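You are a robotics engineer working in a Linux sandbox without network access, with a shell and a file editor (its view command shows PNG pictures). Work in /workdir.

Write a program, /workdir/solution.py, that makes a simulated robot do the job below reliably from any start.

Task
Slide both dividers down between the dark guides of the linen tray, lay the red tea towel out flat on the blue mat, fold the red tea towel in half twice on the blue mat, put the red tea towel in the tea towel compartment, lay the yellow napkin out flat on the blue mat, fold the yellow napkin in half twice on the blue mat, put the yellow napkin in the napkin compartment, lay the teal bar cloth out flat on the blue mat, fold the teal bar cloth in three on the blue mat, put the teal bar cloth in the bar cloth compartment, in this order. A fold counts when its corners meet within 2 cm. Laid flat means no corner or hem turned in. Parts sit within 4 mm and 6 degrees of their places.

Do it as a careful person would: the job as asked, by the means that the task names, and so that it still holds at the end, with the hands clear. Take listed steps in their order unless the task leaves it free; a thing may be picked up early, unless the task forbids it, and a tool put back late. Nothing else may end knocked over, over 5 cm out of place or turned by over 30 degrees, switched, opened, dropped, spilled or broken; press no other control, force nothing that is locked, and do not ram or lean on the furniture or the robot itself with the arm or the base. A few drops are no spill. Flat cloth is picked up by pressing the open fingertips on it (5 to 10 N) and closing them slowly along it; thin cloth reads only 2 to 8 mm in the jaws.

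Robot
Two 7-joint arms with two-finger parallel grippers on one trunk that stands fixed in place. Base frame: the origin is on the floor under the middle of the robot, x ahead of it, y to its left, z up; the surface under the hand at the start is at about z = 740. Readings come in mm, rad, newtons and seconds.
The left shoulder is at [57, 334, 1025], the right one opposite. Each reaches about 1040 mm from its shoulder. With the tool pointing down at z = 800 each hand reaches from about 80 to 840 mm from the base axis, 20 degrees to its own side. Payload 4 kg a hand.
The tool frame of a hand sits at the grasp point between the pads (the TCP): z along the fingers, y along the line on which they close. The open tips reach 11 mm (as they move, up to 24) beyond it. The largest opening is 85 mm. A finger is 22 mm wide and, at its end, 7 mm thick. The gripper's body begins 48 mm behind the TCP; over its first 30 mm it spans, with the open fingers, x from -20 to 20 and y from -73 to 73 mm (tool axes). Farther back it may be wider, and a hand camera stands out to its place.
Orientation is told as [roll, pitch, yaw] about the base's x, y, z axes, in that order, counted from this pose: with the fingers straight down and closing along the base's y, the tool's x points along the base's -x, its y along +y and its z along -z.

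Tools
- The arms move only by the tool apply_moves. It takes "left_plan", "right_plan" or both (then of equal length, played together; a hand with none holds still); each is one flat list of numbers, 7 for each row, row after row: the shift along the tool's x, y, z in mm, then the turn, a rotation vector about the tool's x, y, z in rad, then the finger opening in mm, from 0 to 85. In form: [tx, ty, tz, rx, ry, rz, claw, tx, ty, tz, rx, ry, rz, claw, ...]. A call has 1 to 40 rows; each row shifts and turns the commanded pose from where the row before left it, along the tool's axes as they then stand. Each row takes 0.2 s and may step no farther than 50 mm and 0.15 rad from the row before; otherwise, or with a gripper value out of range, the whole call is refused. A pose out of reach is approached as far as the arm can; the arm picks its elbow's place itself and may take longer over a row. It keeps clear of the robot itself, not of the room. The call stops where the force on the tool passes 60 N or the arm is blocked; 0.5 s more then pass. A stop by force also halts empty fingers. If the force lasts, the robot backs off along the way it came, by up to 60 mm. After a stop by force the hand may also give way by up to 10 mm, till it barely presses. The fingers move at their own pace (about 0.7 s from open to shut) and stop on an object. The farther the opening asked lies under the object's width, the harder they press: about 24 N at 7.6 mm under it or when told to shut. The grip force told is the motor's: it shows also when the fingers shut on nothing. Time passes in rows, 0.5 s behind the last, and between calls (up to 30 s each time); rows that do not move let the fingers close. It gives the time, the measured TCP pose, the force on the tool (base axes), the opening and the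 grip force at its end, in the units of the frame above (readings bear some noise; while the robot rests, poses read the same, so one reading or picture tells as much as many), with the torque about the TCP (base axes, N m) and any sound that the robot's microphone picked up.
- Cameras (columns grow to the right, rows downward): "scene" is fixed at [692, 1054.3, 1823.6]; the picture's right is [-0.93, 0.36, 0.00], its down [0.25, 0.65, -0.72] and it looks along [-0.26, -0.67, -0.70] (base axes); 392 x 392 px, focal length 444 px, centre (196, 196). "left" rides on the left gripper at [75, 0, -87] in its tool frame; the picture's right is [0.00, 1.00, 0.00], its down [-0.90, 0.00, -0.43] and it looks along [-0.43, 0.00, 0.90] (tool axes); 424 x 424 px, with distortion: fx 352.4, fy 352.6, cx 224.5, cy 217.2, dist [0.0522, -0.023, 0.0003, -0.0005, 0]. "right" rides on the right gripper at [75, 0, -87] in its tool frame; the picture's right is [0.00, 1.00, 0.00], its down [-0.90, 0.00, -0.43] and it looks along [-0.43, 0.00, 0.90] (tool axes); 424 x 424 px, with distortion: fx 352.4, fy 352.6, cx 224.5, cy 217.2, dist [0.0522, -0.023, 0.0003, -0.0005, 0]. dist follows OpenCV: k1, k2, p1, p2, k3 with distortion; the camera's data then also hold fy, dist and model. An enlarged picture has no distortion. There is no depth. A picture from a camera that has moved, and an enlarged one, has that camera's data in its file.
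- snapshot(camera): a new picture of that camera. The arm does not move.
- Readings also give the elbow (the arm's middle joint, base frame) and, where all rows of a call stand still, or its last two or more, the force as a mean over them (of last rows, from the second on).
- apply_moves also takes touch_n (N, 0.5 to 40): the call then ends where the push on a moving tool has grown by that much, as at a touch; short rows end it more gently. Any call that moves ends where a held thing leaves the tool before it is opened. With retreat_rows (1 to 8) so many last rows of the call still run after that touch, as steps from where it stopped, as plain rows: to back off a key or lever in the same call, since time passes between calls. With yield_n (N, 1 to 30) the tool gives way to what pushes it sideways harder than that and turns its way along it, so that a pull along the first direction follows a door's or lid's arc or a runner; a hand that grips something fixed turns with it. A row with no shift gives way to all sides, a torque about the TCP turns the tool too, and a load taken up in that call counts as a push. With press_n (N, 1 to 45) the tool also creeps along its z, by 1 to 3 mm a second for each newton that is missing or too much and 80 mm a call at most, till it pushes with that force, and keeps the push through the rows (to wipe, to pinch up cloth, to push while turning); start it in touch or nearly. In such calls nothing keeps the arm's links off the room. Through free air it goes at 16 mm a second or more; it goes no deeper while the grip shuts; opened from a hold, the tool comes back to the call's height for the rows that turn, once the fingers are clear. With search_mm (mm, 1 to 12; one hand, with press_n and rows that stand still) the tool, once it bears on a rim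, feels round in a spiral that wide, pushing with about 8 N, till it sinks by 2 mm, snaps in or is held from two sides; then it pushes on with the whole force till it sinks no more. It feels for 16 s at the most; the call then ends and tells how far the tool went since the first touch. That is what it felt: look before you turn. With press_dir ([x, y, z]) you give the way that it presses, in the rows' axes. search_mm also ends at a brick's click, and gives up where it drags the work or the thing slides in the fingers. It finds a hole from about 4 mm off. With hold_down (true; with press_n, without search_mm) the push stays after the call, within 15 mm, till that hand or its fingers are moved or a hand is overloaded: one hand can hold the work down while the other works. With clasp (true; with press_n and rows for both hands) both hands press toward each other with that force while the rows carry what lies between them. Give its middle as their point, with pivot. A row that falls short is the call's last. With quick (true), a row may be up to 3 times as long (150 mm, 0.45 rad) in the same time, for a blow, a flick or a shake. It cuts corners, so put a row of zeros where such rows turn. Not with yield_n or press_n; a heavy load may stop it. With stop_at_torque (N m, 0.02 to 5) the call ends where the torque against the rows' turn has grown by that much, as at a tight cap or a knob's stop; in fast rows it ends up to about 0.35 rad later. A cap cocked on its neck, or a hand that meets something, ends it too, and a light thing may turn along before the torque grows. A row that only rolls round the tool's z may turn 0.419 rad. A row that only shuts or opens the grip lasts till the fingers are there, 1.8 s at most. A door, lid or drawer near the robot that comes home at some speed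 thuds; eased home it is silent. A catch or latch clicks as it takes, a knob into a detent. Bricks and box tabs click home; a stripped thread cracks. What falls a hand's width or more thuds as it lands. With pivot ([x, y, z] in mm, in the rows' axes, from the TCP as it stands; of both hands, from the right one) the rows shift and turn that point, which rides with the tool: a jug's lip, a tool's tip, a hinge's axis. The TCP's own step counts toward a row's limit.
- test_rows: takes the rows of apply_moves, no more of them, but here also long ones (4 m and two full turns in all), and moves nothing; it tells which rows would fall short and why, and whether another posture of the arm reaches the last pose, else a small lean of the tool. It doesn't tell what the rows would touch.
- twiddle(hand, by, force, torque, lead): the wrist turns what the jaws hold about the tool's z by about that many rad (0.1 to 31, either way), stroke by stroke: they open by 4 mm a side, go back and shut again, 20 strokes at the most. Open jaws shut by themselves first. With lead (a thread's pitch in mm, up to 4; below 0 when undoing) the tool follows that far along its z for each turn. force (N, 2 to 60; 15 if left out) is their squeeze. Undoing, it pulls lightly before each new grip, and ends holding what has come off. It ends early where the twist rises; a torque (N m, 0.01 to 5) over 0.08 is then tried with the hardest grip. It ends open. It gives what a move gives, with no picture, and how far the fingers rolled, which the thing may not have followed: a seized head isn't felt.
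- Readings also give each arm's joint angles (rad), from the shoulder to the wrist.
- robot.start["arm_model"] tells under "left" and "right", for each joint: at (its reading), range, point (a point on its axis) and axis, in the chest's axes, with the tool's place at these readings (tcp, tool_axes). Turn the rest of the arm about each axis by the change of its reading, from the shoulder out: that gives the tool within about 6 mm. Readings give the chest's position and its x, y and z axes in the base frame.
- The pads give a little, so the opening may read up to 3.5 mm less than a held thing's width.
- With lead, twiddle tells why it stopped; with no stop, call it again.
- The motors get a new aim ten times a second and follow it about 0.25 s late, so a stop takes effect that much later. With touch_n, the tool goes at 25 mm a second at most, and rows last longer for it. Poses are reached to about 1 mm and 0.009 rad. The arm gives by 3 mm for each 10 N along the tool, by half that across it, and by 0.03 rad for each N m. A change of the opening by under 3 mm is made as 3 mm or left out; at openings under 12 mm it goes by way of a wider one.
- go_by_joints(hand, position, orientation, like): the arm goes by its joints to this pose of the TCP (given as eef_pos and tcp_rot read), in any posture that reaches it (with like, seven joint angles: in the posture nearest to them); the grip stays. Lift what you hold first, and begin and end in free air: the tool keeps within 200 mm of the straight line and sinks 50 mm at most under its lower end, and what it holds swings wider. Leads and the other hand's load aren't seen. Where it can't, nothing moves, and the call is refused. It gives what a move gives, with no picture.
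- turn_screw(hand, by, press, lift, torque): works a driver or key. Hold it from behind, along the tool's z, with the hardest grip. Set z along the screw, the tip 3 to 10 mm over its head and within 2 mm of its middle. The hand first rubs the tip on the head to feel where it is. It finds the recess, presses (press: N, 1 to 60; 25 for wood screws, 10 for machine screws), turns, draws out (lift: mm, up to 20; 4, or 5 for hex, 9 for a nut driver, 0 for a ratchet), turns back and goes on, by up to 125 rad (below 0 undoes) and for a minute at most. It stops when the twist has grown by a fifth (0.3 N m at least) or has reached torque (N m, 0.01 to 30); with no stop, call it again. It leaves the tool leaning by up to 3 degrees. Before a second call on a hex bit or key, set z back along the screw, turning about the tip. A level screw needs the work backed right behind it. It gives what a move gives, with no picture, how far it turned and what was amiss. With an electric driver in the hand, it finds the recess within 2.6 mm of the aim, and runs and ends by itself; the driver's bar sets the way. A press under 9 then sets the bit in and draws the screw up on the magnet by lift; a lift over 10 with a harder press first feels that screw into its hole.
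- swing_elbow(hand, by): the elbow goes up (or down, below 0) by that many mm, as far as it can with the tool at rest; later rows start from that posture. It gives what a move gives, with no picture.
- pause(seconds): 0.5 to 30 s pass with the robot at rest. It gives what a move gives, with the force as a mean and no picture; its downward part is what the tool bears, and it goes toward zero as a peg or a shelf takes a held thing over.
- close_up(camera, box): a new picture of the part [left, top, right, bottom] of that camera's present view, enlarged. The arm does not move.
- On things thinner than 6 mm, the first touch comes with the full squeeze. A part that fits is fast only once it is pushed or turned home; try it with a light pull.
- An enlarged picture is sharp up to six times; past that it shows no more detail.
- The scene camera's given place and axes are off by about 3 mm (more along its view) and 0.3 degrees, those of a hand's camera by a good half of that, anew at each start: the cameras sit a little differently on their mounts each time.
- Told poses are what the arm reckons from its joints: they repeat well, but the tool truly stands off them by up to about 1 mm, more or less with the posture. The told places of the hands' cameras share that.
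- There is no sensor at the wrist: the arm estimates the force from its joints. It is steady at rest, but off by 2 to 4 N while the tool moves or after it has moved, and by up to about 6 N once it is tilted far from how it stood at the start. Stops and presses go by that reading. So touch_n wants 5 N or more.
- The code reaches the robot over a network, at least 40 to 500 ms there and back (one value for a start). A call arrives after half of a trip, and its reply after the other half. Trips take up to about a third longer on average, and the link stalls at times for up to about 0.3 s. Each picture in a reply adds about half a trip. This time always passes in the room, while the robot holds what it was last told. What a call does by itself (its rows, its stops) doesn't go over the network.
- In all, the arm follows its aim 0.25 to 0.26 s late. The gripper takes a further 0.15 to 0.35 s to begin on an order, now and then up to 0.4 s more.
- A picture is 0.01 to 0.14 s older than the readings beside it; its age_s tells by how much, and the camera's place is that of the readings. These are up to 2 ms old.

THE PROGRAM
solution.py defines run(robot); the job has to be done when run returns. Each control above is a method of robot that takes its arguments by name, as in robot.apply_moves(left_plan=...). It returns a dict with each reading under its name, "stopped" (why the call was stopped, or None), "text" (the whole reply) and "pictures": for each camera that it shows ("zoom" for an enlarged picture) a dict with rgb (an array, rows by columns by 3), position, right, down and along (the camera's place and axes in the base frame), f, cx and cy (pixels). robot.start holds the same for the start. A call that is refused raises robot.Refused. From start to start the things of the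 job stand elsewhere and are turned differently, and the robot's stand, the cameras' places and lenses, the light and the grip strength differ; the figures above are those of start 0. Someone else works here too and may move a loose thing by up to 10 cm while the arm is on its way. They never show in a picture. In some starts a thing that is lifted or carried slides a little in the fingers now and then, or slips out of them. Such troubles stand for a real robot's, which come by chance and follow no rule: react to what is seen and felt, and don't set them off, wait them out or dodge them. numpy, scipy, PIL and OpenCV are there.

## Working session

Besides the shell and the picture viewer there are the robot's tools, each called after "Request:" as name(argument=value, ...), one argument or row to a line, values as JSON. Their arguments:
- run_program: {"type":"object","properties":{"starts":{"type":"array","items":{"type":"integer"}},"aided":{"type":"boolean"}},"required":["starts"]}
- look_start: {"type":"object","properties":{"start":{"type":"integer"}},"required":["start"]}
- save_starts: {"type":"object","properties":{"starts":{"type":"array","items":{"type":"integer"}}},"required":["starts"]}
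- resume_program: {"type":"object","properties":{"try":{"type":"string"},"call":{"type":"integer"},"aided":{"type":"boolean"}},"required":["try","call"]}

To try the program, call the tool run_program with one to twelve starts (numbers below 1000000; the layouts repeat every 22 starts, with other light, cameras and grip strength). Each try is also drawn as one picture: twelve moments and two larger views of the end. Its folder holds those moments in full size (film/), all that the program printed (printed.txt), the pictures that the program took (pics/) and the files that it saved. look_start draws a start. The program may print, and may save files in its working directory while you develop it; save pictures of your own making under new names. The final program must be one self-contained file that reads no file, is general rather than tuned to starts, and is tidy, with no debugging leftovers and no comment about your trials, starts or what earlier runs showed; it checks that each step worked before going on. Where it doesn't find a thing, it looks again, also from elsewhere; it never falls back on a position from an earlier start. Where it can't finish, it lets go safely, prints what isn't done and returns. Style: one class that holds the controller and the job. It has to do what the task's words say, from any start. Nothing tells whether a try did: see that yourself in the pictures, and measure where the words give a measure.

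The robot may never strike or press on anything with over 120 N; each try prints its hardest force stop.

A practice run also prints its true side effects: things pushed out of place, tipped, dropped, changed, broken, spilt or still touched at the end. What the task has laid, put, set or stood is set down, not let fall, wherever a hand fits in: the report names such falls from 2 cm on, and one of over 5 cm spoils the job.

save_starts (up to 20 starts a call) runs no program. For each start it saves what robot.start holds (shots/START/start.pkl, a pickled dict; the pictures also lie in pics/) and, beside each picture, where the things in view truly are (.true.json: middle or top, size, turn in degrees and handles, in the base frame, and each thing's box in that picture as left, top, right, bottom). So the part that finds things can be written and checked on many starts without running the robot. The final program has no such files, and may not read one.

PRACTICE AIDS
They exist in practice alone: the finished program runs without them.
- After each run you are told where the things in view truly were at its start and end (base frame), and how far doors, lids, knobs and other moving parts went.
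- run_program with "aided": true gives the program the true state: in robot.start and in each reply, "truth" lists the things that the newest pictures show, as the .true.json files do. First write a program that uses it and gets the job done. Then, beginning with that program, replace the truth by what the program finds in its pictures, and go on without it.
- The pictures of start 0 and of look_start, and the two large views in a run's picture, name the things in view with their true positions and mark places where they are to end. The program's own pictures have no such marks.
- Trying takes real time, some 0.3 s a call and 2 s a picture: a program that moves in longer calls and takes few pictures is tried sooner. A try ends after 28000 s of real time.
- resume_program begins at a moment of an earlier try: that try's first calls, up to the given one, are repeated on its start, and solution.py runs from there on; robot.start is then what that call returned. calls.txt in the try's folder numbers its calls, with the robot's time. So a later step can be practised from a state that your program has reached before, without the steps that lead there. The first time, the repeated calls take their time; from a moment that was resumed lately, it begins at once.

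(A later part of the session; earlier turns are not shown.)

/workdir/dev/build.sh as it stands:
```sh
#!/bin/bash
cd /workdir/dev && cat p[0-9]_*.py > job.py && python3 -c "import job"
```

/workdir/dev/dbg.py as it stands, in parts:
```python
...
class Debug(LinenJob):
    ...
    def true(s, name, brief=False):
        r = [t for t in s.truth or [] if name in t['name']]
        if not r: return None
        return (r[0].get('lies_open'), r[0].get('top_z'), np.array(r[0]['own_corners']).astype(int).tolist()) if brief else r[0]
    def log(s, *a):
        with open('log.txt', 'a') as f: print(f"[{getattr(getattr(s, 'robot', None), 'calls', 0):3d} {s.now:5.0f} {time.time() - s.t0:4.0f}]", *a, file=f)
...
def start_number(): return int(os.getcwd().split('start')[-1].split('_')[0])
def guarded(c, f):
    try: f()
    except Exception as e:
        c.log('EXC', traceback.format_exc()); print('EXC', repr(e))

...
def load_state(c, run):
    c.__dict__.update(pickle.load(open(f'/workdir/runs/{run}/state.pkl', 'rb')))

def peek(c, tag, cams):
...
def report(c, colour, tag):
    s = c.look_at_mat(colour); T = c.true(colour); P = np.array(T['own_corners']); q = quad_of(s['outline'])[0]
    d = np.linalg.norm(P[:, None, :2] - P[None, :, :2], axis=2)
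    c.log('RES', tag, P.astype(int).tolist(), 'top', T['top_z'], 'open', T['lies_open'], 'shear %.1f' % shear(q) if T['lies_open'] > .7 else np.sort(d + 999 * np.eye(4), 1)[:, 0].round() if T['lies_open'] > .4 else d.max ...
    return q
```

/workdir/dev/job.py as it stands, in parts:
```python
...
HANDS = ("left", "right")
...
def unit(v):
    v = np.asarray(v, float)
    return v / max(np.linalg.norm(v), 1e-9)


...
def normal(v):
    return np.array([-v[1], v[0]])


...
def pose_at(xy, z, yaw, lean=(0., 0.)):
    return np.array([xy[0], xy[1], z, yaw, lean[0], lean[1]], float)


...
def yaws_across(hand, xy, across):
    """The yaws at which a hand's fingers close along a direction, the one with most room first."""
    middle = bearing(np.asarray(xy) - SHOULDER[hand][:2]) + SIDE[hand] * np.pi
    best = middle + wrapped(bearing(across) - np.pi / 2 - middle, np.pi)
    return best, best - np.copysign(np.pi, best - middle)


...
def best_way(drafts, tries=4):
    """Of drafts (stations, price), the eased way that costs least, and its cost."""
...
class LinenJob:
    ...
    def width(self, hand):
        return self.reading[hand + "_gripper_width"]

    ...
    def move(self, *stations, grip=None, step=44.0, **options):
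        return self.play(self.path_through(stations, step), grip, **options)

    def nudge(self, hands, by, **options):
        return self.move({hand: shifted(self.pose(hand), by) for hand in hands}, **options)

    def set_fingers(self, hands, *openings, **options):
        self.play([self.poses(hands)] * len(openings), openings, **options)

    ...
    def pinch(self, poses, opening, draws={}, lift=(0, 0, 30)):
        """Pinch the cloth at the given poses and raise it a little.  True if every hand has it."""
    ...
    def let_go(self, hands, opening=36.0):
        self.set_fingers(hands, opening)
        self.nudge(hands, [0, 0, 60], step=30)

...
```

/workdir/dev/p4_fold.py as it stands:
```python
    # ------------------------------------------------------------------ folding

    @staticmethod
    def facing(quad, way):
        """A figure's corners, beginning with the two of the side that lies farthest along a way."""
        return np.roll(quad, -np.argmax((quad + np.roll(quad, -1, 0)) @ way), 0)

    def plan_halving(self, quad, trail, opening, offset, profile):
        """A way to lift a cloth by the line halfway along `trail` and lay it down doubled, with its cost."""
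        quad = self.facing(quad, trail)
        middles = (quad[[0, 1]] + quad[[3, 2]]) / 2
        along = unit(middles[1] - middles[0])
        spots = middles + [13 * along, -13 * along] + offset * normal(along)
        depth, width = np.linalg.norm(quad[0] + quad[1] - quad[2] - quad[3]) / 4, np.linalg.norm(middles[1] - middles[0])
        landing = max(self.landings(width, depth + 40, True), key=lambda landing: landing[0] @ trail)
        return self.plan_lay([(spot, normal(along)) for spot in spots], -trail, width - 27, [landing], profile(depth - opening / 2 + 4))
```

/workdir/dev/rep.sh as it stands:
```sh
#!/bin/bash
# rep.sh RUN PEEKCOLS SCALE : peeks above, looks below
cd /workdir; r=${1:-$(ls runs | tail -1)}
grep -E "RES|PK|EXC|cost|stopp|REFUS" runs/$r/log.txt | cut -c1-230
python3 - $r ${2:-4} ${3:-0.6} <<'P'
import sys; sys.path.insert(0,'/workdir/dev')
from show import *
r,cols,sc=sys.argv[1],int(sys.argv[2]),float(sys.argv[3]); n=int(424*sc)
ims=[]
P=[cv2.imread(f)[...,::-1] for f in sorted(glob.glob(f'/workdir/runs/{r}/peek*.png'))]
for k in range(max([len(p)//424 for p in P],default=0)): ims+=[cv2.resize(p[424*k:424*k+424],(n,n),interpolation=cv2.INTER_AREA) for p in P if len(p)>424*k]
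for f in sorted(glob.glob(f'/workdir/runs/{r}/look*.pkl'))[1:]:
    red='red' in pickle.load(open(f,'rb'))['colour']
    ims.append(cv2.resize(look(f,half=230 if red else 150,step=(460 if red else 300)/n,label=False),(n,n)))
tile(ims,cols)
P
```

View /workdir/dev/v.png

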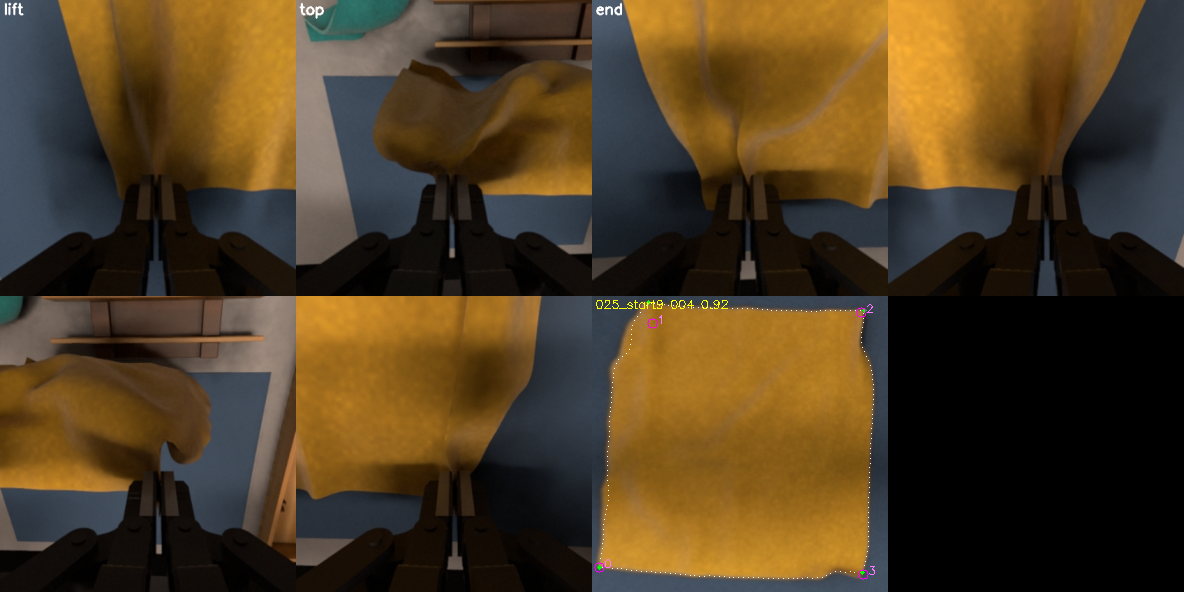

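```bash
cd /workdir
cat >> dev/p4_fold.py <<'E'
    def plan_turnover(self, quad, forth, count, inset, opening, reach, low, tilt):
        """A way to pinch the cloth's rear hem and take it `reach` ahead along `forth`, over the rest, with its cost."""
        quad = self.facing(quad, -forth)
        along = unit(quad[1] - quad[0])
        forth = normal(along)
        insets = np.array([inset * along, -inset * along])
        starts = quad[:2] + insets + (opening / 2 - 2) * forth
        ends = quad[[3, 2]] + insets + reach * forth
        if count == 1:
            starts, ends = starts.mean(0, keepdims=True), ends.mean(0, keepdims=True)
        starts_in = starts + opening / 2 * forth
        high = 0.38 * np.linalg.norm(ends - starts_in, axis=1).mean() + low / 2
        keys = [(0, 50, 0, 4), (0.3, high, 0, 1), (0.66, high, 0.6, 1), (0.9, low + 0.4 * high, 1, 1), (1, low, 1, 4)]
        drafts = []
        for hands in itertools.permutations(HANDS, count):
            for yaws in itertools.product(*[yaws_across(hand, start, forth) for hand, start in zip(hands, starts)]):
                stations = [({hand: pose_at(start, self.level, yaw) for hand, start, yaw in zip(hands, starts, yaws)}, 20)]
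                stations += [({hand: pose_at(start + share * (end - start), self.level + z, yaw, lean * tilt * forth)
                               for hand, start, end, yaw in zip(hands, starts_in, ends, yaws)}, rocking) for share, z, lean, rocking in keys]
                drafts.append((stations, 0))
        return (*best_way(drafts), forth)

E
cat >> dev/dbg.py <<'E'
def pk(c, colour, tag, cams=HANDS): peek(c, tag, cams); c.log('PK', tag, c.true(colour, True), c.width('left'), c.width('right'))
def halve(c, q, ways, opening, profile, colour=None, offset=0):
    way, cost = min((c.plan_halving(q, t, opening, offset, profile) for t in ways), key=lambda o: o[1])
    c.log('cost', round(cost, 2))
    c.pinch(way[0], opening); c.log('RES w', c.width('left'), c.width('right'))
    c.move(*way[2:7])
    if colour: pk(c, colour, 'touch')
    c.move(*way[7:], step=30)
    if colour: pk(c, colour, 'end')
    c.let_go(HANDS, 24)
def turnover(c, q, forth, count, inset, opening, reach, low, tilt, colour=None, release=30):
    way, cost, forth = c.plan_turnover(q, forth, count, inset, opening, reach, low, tilt); c.log('cost', round(cost, 2)); hands = list(way[0])
    c.pinch(way[0], opening, {h: forth for h in hands}); c.log('RES w', c.width('left'), c.width('right'))
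    if colour: pk(c, colour, 'lift', hands)
    c.move(*way[2:], step=30)
    if colour: pk(c, colour, 'end', hands)
    c.set_fingers(hands, release)
    if colour: pk(c, colour, 'open', hands)
    c.nudge(hands, [0, 0, 60], step=30)
X, Y = np.array([1., 0]), np.array([0, 1.])
E
cat > solution.py <<'E'
import sys; sys.path.insert(0, '/workdir/dev')
from dbg import *
def run(robot):
    n = start_number(); c = Debug(robot); load_state(c, f'022_start{n}'); colour = 'yellow'
    tilted = lambda hang: [(hang + 60, hang + 35, 0.5), (hang + 50, hang - 5, 1.1), (hang - 10, hang - 40, 1.1), (30, 30, .8), (0, 14, .7)]
    def go():
        q = report(c, colour, 'start'); halve(c, q, (Y, -Y), 50, tilted); q = report(c, colour, '1')
        turnover(c, q, X, 2, 25, 50, -30, 18, 0.6, colour); q = report(c, colour, '2')
    guarded(c, go)
E
dev/build.sh
```

```text
(no output)
```

Request:
resume_program(
  try="022_start9",
  call=47,
  aided=true,
)

```text
start 9: the program ran to its end; ended at 160 s after 32 calls; force stops 0; side effects: none; picture: runs/026_start9/film.png
truly, at the start (base frame, mm): bamboo divider middle [666.0, -57.0, 766.0], turned -90.0 degrees; bamboo divider middle [716.0, -57.0, 766.0], turned -90.0 degrees; red tea towel middle [699.0, 417.0, 757.0], its own corners [[768.0, 482.0, 741.0], [818.0, 433.0, 756.0], [770.0, 337.0, 741.0], [578.0, 388.0, 747.0]], 23% lying open; blue mat top [440.0, 10.0, 742.0], turned -90.0 degrees; tea towel compartment top [676.0, -410.0, 748.0], turned -90.0 degrees; yellow napkin middle [418.0, 394.0, 755.0], its own corners [[353.0, 459.0, 741.0], [391.0, 345.0, 742.0], [505.0, 291.0, 741.0], [457.0, 522.0, 741.0]], 38% lying open; napkin compartment top [495.0, -410.0, 748.0], turned -90.0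 degrees; teal bar cloth middle [738.0, 157.0, 761.0], its own corners [[797.0, 169.0, 753.0], [738.0, 80.0, 747.0], [804.0, 144.0, 747.0], [667.0, 253.0, 744.0]], 26% lying open; bar cloth compartment top [344.0, -410.0, 748.0], turned -90.0 degrees; divider rest middle [691.0, -57.0, 750.0], turned -90.0 degrees; bamboo linen tray middle [525.0, -410.0, 764.0], turned -90.0 degrees
truly, at the end (base frame, mm): bamboo divider middle [666.0, -57.0, 766.0], turned -90.0 degrees; bamboo divider middle [716.0, -57.0, 766.0], turned -90.0 degrees; red tea towel middle [699.0, 417.0, 757.0], its own corners [[768.0, 482.0, 741.0], [818.0, 433.0, 756.0], [770.0, 337.0, 741.0], [578.0, 388.0, 747.0]], 23% lying open; blue mat top [440.0, 10.0, 742.0], turned -90.0 degrees; tea towel compartment top [676.0, -410.0, 748.0], turned -90.0 degrees; yellow napkin middle [502.0, -27.0, 747.0], its own corners [[540.0, 22.0, 766.0], [578.0, 29.0, 745.0], [563.0, 36.0, 743.0], [542.0, 51.0, 743.0]], 29% lying open; napkin compartment top [495.0, -410.0, 748.0], turned -90.0 degrees; teal bar cloth middle [738.0, 157.0, 761.0], its own corners [[797.0, 169.0, 753.0], [738.0, 80.0, 747.0], [804.0, 144.0, 747.0], [667.0, 253.0, 744.0]], 26% lying open; bar cloth compartment top [344.0, -410.0, 748.0], turned -90.0 degrees; divider rest middle [691.0, -57.0, 750.0], turned -90.0 degrees
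```

```bash
cd /workdir; dev/rep.sh "" 4 0.75
```

```text
[  3   110    2] RES start [[301, -157, 743], [300, 116, 743], [564, 122, 743], [567, -142, 756]] top 761.0 open 0.95 shear -0.9
[  3   110    2] cost 0.15
[  8   128   31] RES w 10.0 9.6
[ 15   140   64] RES 1 [[278, 40, 744], [300, 52, 743], [570, 30, 744], [553, 44, 743]] top 759.0 open 0.51 [25. 25. 22. 22.]
[ 15   140   64] cost 0.57
[ 20   150   87] RES w 2.8 2.8
[ 22   150   89] PK lift (0.41, 794.0, [[326, 39, 769], [325, 46, 793], [562, 34, 744], [545, 47, 743]]) 2.8 2.8
[ 25   153  108] PK end (0.24, 779.0, [[527, 21, 753], [552, 34, 779], [561, 37, 744], [542, 52, 743]]) 2.8 2.8
[ 28   155  117] PK open (0.25, 787.0, [[527, 21, 753], [560, 24, 776], [562, 36, 743], [542, 51, 743]]) 29.6 29.6
[ 32   160  126] RES 2 [[540, 22, 766], [578, 29, 745], [563, 36, 743], [542, 51, 743]] top 770.0 open 0.29 42.0
```

View /workdir/dev/v.png

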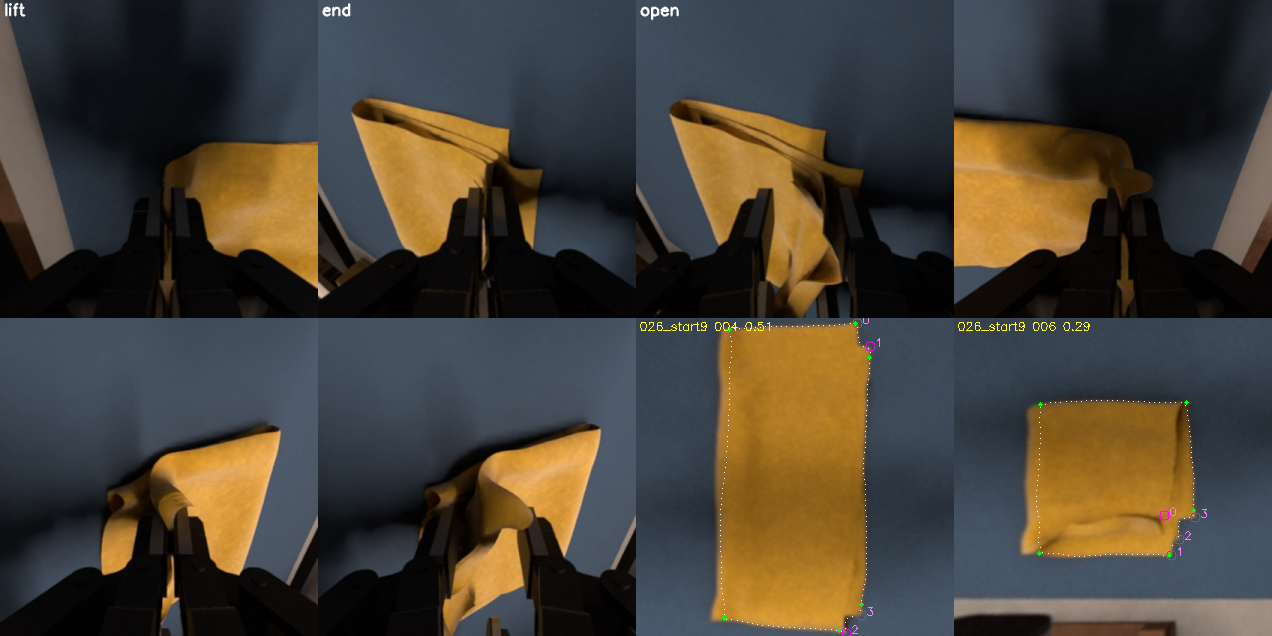

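```bash
cd /workdir; ls; ls dev runs; wc -l dev/*.py
```

```text
dev
pics
runs
shots
solution.py
start0
dev:
__pycache__
base.py
build.sh
corners.py
dbg.py
fit_true.py
job.py
job_v1.py
p1_head.py
p2_core.py
p3_cloth.py
p4_fold.py
peeks.py
rep.sh
rows.py
scenes0.png
scenes1.png
sheet.py
show.py
v.png
v2.png
vis.py

runs:
003_start0
004_start0
004_start1
004_start10
004_start17
004_start2
004_start6
005_start0
005_start1
005_start2
006_start2
007_start0
007_start1
007_start10
007_start17
007_start2
007_start6
008_start0
008_start1
008_start10
008_start11
008_start2
008_start3
008_start4
008_start5
008_start6
008_start7
008_start8
008_start9
009_start10
010_start10
011_start5
012_start7
013_start7
014_start7
015_start7
016_start7
017_start7
018_start7
019_start7
020_start7
021_start7
022_start0
022_start1
022_start10
022_start11
022_start2
022_start3
022_start4
022_start5
022_start6
022_start7
022_start8
022_start9
023_start9
024_start9
025_start9
026_start9
   128 dev/base.py
    10 dev/corners.py
   128 dev/dbg.py
    17 dev/fit_true.py
   926 dev/job.py
   655 dev/job_v1.py
   314 dev/p1_head.py
   302 dev/p2_core.py
   271 dev/p3_cloth.py
    39 dev/p4_fold.py
     4 dev/peeks.py
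     6 dev/rows.py
    18 dev/sheet.py
    32 dev/show.py
    94 dev/vis.py
  2944 total
```

```bash
cd /workdir; cat dev/p1_head.py; cat dev/build.sh
```

```text
"""Fit the dividers into the linen tray, then spread, fold and put away three cloths.

Lengths are in mm and angles in rad, in the base frame.  A pose is the vector
[x, y, z, yaw, lean_x, lean_y]: the place of the shut fingertips, the turn about the vertical
(not wrapped, as the wrist cannot pass its stop) and the way in which the wrist leans over.
"""
import itertools

import cv2
import numpy as np
from scipy import ndimage, optimize
from scipy.spatial.transform import Rotation

HANDS = ("left", "right")
SIDE = {"left": 1, "right": -1}
OTHER = {"left": "right", "right": "left"}
SHOULDER = {"left": np.array([58., 334., 1025.]), "right": np.array([58., -334., 1025.])}
UPPER_ARM, FOREARM, HAND = 421.0, 314.0, 334.0
REACH = (270.0, 715.0)      # shoulder to wrist, with a margin
TIP = 24.5                  # shut fingertips beyond the TCP
DOWN = np.diag([-1., 1., -1.])
OUTWARD = 1.5 * np.pi       # yaw (times SIDE) with the camera on the hand's own side
# Balls that cover a hand: x, y, z from the fingertips along the tool's axes, and the radius.
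HAND_BALLS = np.array([[0, 24, -10, 14], [0, -24, -10, 14], [0, 36, -50, 20], [0, -36, -50, 20], [0, 40, -85, 28],
                       [0, -40, -85, 28], [0, 0, -120, 55], [62, 0, -130, 35], [40, 20, -190, 38], [40, -20, -190, 38],
                       [0, 0, -190, 52], [0, 0, -255, 50], [0, 0, -HAND, 55]], float)
ARM_RADII = np.r_[HAND_BALLS[:, 3], [55.] * 4]

MAT_SIZE = np.array([360., 480.])
MAT_TINT = np.array([-0.27, 0.245])
CLOTHS = {
    "red": dict(name="red tea towel", size=(412., 273.)),
    "yellow": dict(name="yellow napkin", size=(275., 275.)),
    "teal": dict(name="teal bar cloth", size=(247., 247.)),
}


class Stuck(Exception):
    """A step could not be done."""


# ---------------------------------------------------------------------- geometry

def unit(v):
    v = np.asarray(v, float)
    return v / max(np.linalg.norm(v), 1e-9)


def cross(a, b):
    return a[..., 0] * b[..., 1] - a[..., 1] * b[..., 0]


def normal(v):
    return np.array([-v[1], v[0]])


def heading(angle):
    return np.array([np.cos(angle), np.sin(angle)])


def bearing(v):
    return np.arctan2(v[1], v[0])


def wrapped(angle, period=2 * np.pi):
    return (angle + period / 2) % period - period / 2


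def pose_at(xy, z, yaw, lean=(0., 0.)):
    return np.array([xy[0], xy[1], z, yaw, lean[0], lean[1]], float)


def at_height(pose, z):
    return pose_at(pose, z, pose[3], pose[4:])


def shifted(pose, by):
    return pose + np.r_[by, np.zeros(6 - len(by))]


def axes_of(pose):
    c, s = np.cos(pose[3]), np.sin(pose[3])
    return cv2.Rodrigues(np.array([-pose[5], pose[4], 0.]))[0] @ np.array([[-c, -s, 0], [-s, c, 0], [0, 0, -1.]])


def wrist_of(hand, pose):
    """The wrist's place as seen from the shoulder."""
    return pose[:3] - HAND * axes_of(pose)[:, 2] - SHOULDER[hand]


def wrist_room(hand, pose):
    """How far the hand may still turn before the last joint meets its stop."""
    turn = SIDE[hand] * (pose[3] - bearing(wrist_of(hand, pose)))
    return min(turn, 2 * np.pi - turn)


def yaws_across(hand, xy, across):
    """The yaws at which a hand's fingers close along a direction, the one with most room first."""
    middle = bearing(np.asarray(xy) - SHOULDER[hand][:2]) + SIDE[hand] * np.pi
    best = middle + wrapped(bearing(across) - np.pi / 2 - middle, np.pi)
    return best, best - np.copysign(np.pi, best - middle)


def arm_of(hand, pose):
    """The middles of the balls that cover an arm, and by how many mm the pose overtaxes it."""
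    axes = axes_of(pose)
    balls = pose[:3] + HAND_BALLS[:, :3] @ axes.T
    span = np.linalg.norm(balls[-1] - SHOULDER[hand])
    toward = (balls[-1] - SHOULDER[hand]) / span
    along = min((span ** 2 + UPPER_ARM ** 2 - FOREARM ** 2) / (2 * span), UPPER_ARM)
    elbow = SHOULDER[hand] + along * toward + np.sqrt(UPPER_ARM ** 2 - along ** 2) * unit([0, 0, 1] - toward[2] * toward)
    bend = np.arccos(np.clip(unit(balls[-1] - elbow) @ axes[:, 2], -1, 1))
    forearm = balls[-1] + np.outer([0.25, 0.5, 0.75, 1], elbow - balls[-1])
    return np.vstack([balls, forearm]), [REACH[0] - span, span - REACH[1], 200 * (bend - 1.92)]


def gap_between(first, second):
    return (np.linalg.norm(first[:, None] - second, axis=2) - ARM_RADII[:, None] - ARM_RADII).min()


def faults(poses, gap=12.0):
    """By how many mm poses are out of reach, or bring the two arms too close together."""
    arms = [arm_of(hand, pose) for hand, pose in poses.items()]
    excess = [value for _, strains in arms for value in strains]
    if len(arms) == 2:
        excess.append(gap - gap_between(arms[0][0], arms[1][0]))
    return np.maximum(excess, 0)


def tip_rise(opening):
    """How far the fingertips draw back as they open."""
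    return 57 * (1 - np.sqrt(1 - (opening / 114 - 0.1) ** 2))


def eased(poses, rocking=1.0):
    """The poses, leaning as little as frees them of faults, and the cost of it (inf if nothing does).

    `rocking` weighs a lean that lifts one fingertip above the other."""
    def leaning(x):
        return {hand: pose + np.r_[0, 0, 0, 0, a * heading(pose[3]) + b / rocking * normal(heading(pose[3]))]
                for (hand, pose), (a, b) in zip(poses.items(), x.reshape(-1, 2))}

    x = np.zeros(2 * len(poses))
    if faults(poses).max() > 0:
        x = optimize.least_squares(lambda x: np.r_[x, faults(leaning(x)) / 2], x, max_nfev=25, xtol=1e-3, ftol=1e-3).x
    leant = leaning(x)
    room = min(wrist_room(hand, pose) for hand, pose in leant.items())
    if faults(leant).max() > 4 or room < 0.05 or np.abs(x).max() > (0.42 if rocking > 10 else 0.9):
        return leant, np.inf
    return leant, x @ x + max(0, 0.4 - room)


def eased_way(stations):
    """Ease each (poses, rocking) of a way; gives the poses and the summed cost."""
    way, total = [], 0.0
    for poses, rocking in stations:
        poses, cost = eased(poses, rocking)
        way.append(poses)
        total += cost * (4 if rocking > 10 else 1)
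        if total == np.inf:
            break
    return way, total


def best_way(drafts, tries=4):
    """Of drafts (stations, price), the eased way that costs least, and its cost."""
    rough = [price + sum(faults(poses).sum() for poses, _ in stations[::2] + stations[-1:]) / 400 for stations, price in drafts]
    best = None, np.inf
    for index in np.argsort(rough):
        stations, price = drafts[index]
        if tries and price < best[1] - 0.05 and min(wrist_room(h, p) for poses, _ in stations for h, p in poses.items()) > 0:
            way, cost = eased_way(stations)
            best = min(best, (way, cost + price), key=lambda option: option[1])
            tries -= 1
    return best


# ---------------------------------------------------------------------- pictures

def project(pic, points):
    """Pixels of points in the base frame."""
    d = np.asarray(points, float) - pic["position"]
    depth = np.maximum(d @ pic["along"], 1.0)
    x, y = d @ pic["right"] / depth, d @ pic["down"] / depth
    if "dist" in pic:
        k1, k2, p1, p2, k3 = pic["dist"]
        r2 = np.minimum(x * x + y * y, 1.5)
        gain = 1 + r2 * (k1 + r2 * (k2 + r2 * k3))
        x, y = x * gain + 2 * p1 * x * y + p2 * (r2 + 2 * x * x), y * gain + p1 * (r2 + 2 * y * y) + 2 * p2 * x * y
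    return np.stack([pic["cx"] + pic["f"] * x, pic["cy"] + pic.get("fy", pic["f"]) * y], -1)


def sample(pic, xy, z):
    """Tint and brightness at a 2-D array of places on a level, and where these are in view."""
    pixels = project(pic, np.dstack([xy, np.broadcast_to(z, xy.shape[:2])])).astype(np.float32) - 0.5
    seen = cv2.remap(pic["clear"], pixels, None, cv2.INTER_NEAREST) > 0
    return cv2.remap(pic["tint"], pixels, None, cv2.INTER_LINEAR), seen


def grid(middle, half, step=1.0):
    spans = [m + np.arange(-h, h, step) for m, h in zip(middle, np.broadcast_to(half, 2))]
    return np.dstack(np.meshgrid(*spans, indexing="ij"))


def tint_of(rgb):
    """Log red/green and log blue/green, counted from the table's grey, and log brightness."""
    level = np.log(cv2.GaussianBlur(rgb.astype(np.float32), (0, 0), 0.7) + 4)
    tint = level[..., [0, 2]] - level[..., 1:2]
    lit = tint[level[..., 1] > np.log(35)]
    grey = np.array([0.07, -0.06])
    for spread in (0.13, 0.06, 0.04):
        near = np.concatenate([t[np.abs(t - grey).max(1) < spread] for t in (lit, lit - MAT_TINT)])
        if len(near) > 500:
            grey = np.median(near, 0)
    return np.dstack([tint - grey, level[..., 1]]).astype(np.float32)


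def colour_masks(tint, colour):
    """Where a colour may be, and where it surely is."""
    red, blue = tint[..., 0], tint[..., 1]
    if colour == "blue":
        near = np.abs(tint[..., :2] - MAT_TINT).max(-1)
        return near < 0.12, near < 0.05
    if colour == "teal":
        return (red < -0.2) & (blue < 0.02 - 0.25 * red) & (blue > -0.2), (red < -0.45) & (np.abs(blue) < 0.15)
    if colour == "yellow":
        return (blue < -0.2) & (red > 0.02) & (red < -0.75 * blue), (blue < -0.8) & (red < -0.4 * blue) & (red > 0)
    maybe = (blue > -0.16 - 0.15 * red) & (blue < -0.045 + 0.35 * np.maximum(red - 0.03, 0)) & (red > -0.02)
    return maybe, (red > 0.6) & (blue > -0.25)


def main_part(mask, votes):
    """The joined part of a mask that holds most of the votes, with its holes filled."""
    labels, count = ndimage.label(mask)
    return ndimage.binary_fill_holes(labels == 1 + np.bincount(labels[votes], minlength=count + 2)[1:].argmax())


def patch_of(pic, colour, places, z):
    """The main patch of a colour on a grid of places (None without one), and the grid's seen part."""
    tint, seen = sample(pic, places, z)
    maybe, sure = colour_masks(tint, colour)
    step = places[1, 0, 0] - places[0, 0, 0]
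    kernel = np.ones((3, 3), np.uint8)
    sure &= seen
    maybe &= seen & (cv2.distanceTransform((~sure).astype(np.uint8), cv2.DIST_L2, 3) * step < 24)
    maybe = cv2.morphologyEx(cv2.morphologyEx(maybe.astype(np.uint8), cv2.MORPH_OPEN, kernel), cv2.MORPH_CLOSE, kernel)
    patch = main_part(maybe, sure)
    return (patch if (patch & sure).sum() * step ** 2 > 300 else None), seen


def outline_of(mask, places):
    """A patch's outline, anticlockwise, at steps of 1 mm."""
    contour = max(cv2.findContours(mask.astype(np.uint8), cv2.RETR_EXTERNAL, cv2.CHAIN_APPROX_NONE)[0], key=len)[:, 0]
    points = ndimage.gaussian_filter1d(places[contour[:, 1], contour[:, 0]], 1.0, axis=0, mode="wrap")
    if cross(points, np.roll(points, -1, 0)).sum() < 0:
        points = points[::-1]
    points = np.vstack([points, points[:1]])
    run = np.r_[0, np.cumsum(np.linalg.norm(np.diff(points, axis=0), axis=1))]
    steps = np.arange(0, run[-1], 1.0)
    return np.c_[np.interp(steps, run, points[:, 0]), np.interp(steps, run, points[:, 1])]


def corners_of(outline):
    """The outline's pointed places, each with its angle and the smooth runs that leave it."""
    count = len(outline)
    before, after = outline - np.roll(outline, 10, 0), np.roll(outline, -10, 0) - outline
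    turn = np.arctan2(cross(before, after), (before * after).sum(1))
    corners = []
    for index in np.flatnonzero((turn > 0.6) & (turn == ndimage.maximum_filter1d(turn, 21, mode="wrap"))):
        lines, runs = [], []
        for way in (1, -1):
            edge = outline[(index + way * np.arange(max(40, min(400, count // 2)))) % count]
            middle = edge[4:22].mean(0)
            along = np.linalg.svd(edge[4:22] - middle)[2][0]
            lines.append((middle, along * np.sign(along @ (edge[21] - edge[4]))))
            course = np.unwrap(bearing((edge[14:] - edge[4:-10]).T))
            kinks = np.flatnonzero((np.abs(course[10:] - course[:-10]) > 0.4) | (np.abs(course[10:] - course[5]) > 0.6))
            runs.append(kinks[0] + 19 if len(kinks) else len(edge))
        (first, ahead), (second, back) = lines
        angle = np.arctan2(cross(ahead, back), ahead @ back)
        if not 0.3 < angle < 2.6:
            continue
        tip = first + ahead * cross(second - first, back) / cross(ahead, back)
        gap = np.linalg.norm(outline[(index + np.arange(-6, 7)) % count] - tip, axis=1).min()
        corners.append(dict(index=index, tip=tip if gap < 4 else outline[index], angle=angle, gap=gap,
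                            inward=unit(ahead + back), runs=runs, height=None))
    return corners


def lifted(pic, xy, z, height):
    """The place at another height on the line of sight to a place."""
    eye = pic["position"]
    return eye[:2] + (xy - eye[:2]) * (eye[2] - height) / (eye[2] - z)


def quad_of(outline):
    """The four corners, anticlockwise, of the straight-sided figure that fits an outline, and the worst misfit."""
    quad = cv2.boxPoints(cv2.minAreaRect(outline.astype(np.float32))).astype(float)
    if cross(quad[1] - quad[0], quad[2] - quad[1]) < 0:
        quad = quad[::-1]
    for _ in range(2):
        sides = np.roll(quad, -1, 0) - quad
        off = np.array([cross(unit(side), outline - start) for start, side in zip(quad, sides)])
        lines = []
        for k in range(4):
            points = outline[np.abs(off).argmin(0) == k]
            if len(points) < 10:
                return quad, np.inf
            lines.append(cv2.fitLine(points.astype(np.float32), cv2.DIST_L1, 0, 0.01, 0.01).ravel().astype(float))
        quad = np.array([a[2:] + a[:2] * cross(b[2:] - a[2:], b[:2]) / cross(a[:2], b[:2])
                         for a, b in zip(np.roll(lines, 1, 0), lines)])
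    return quad, np.abs(off).min(0).max()


#!/bin/bash
cd /workdir/dev && cat p[0-9]_*.py > job.py && python3 -c "import job"
```

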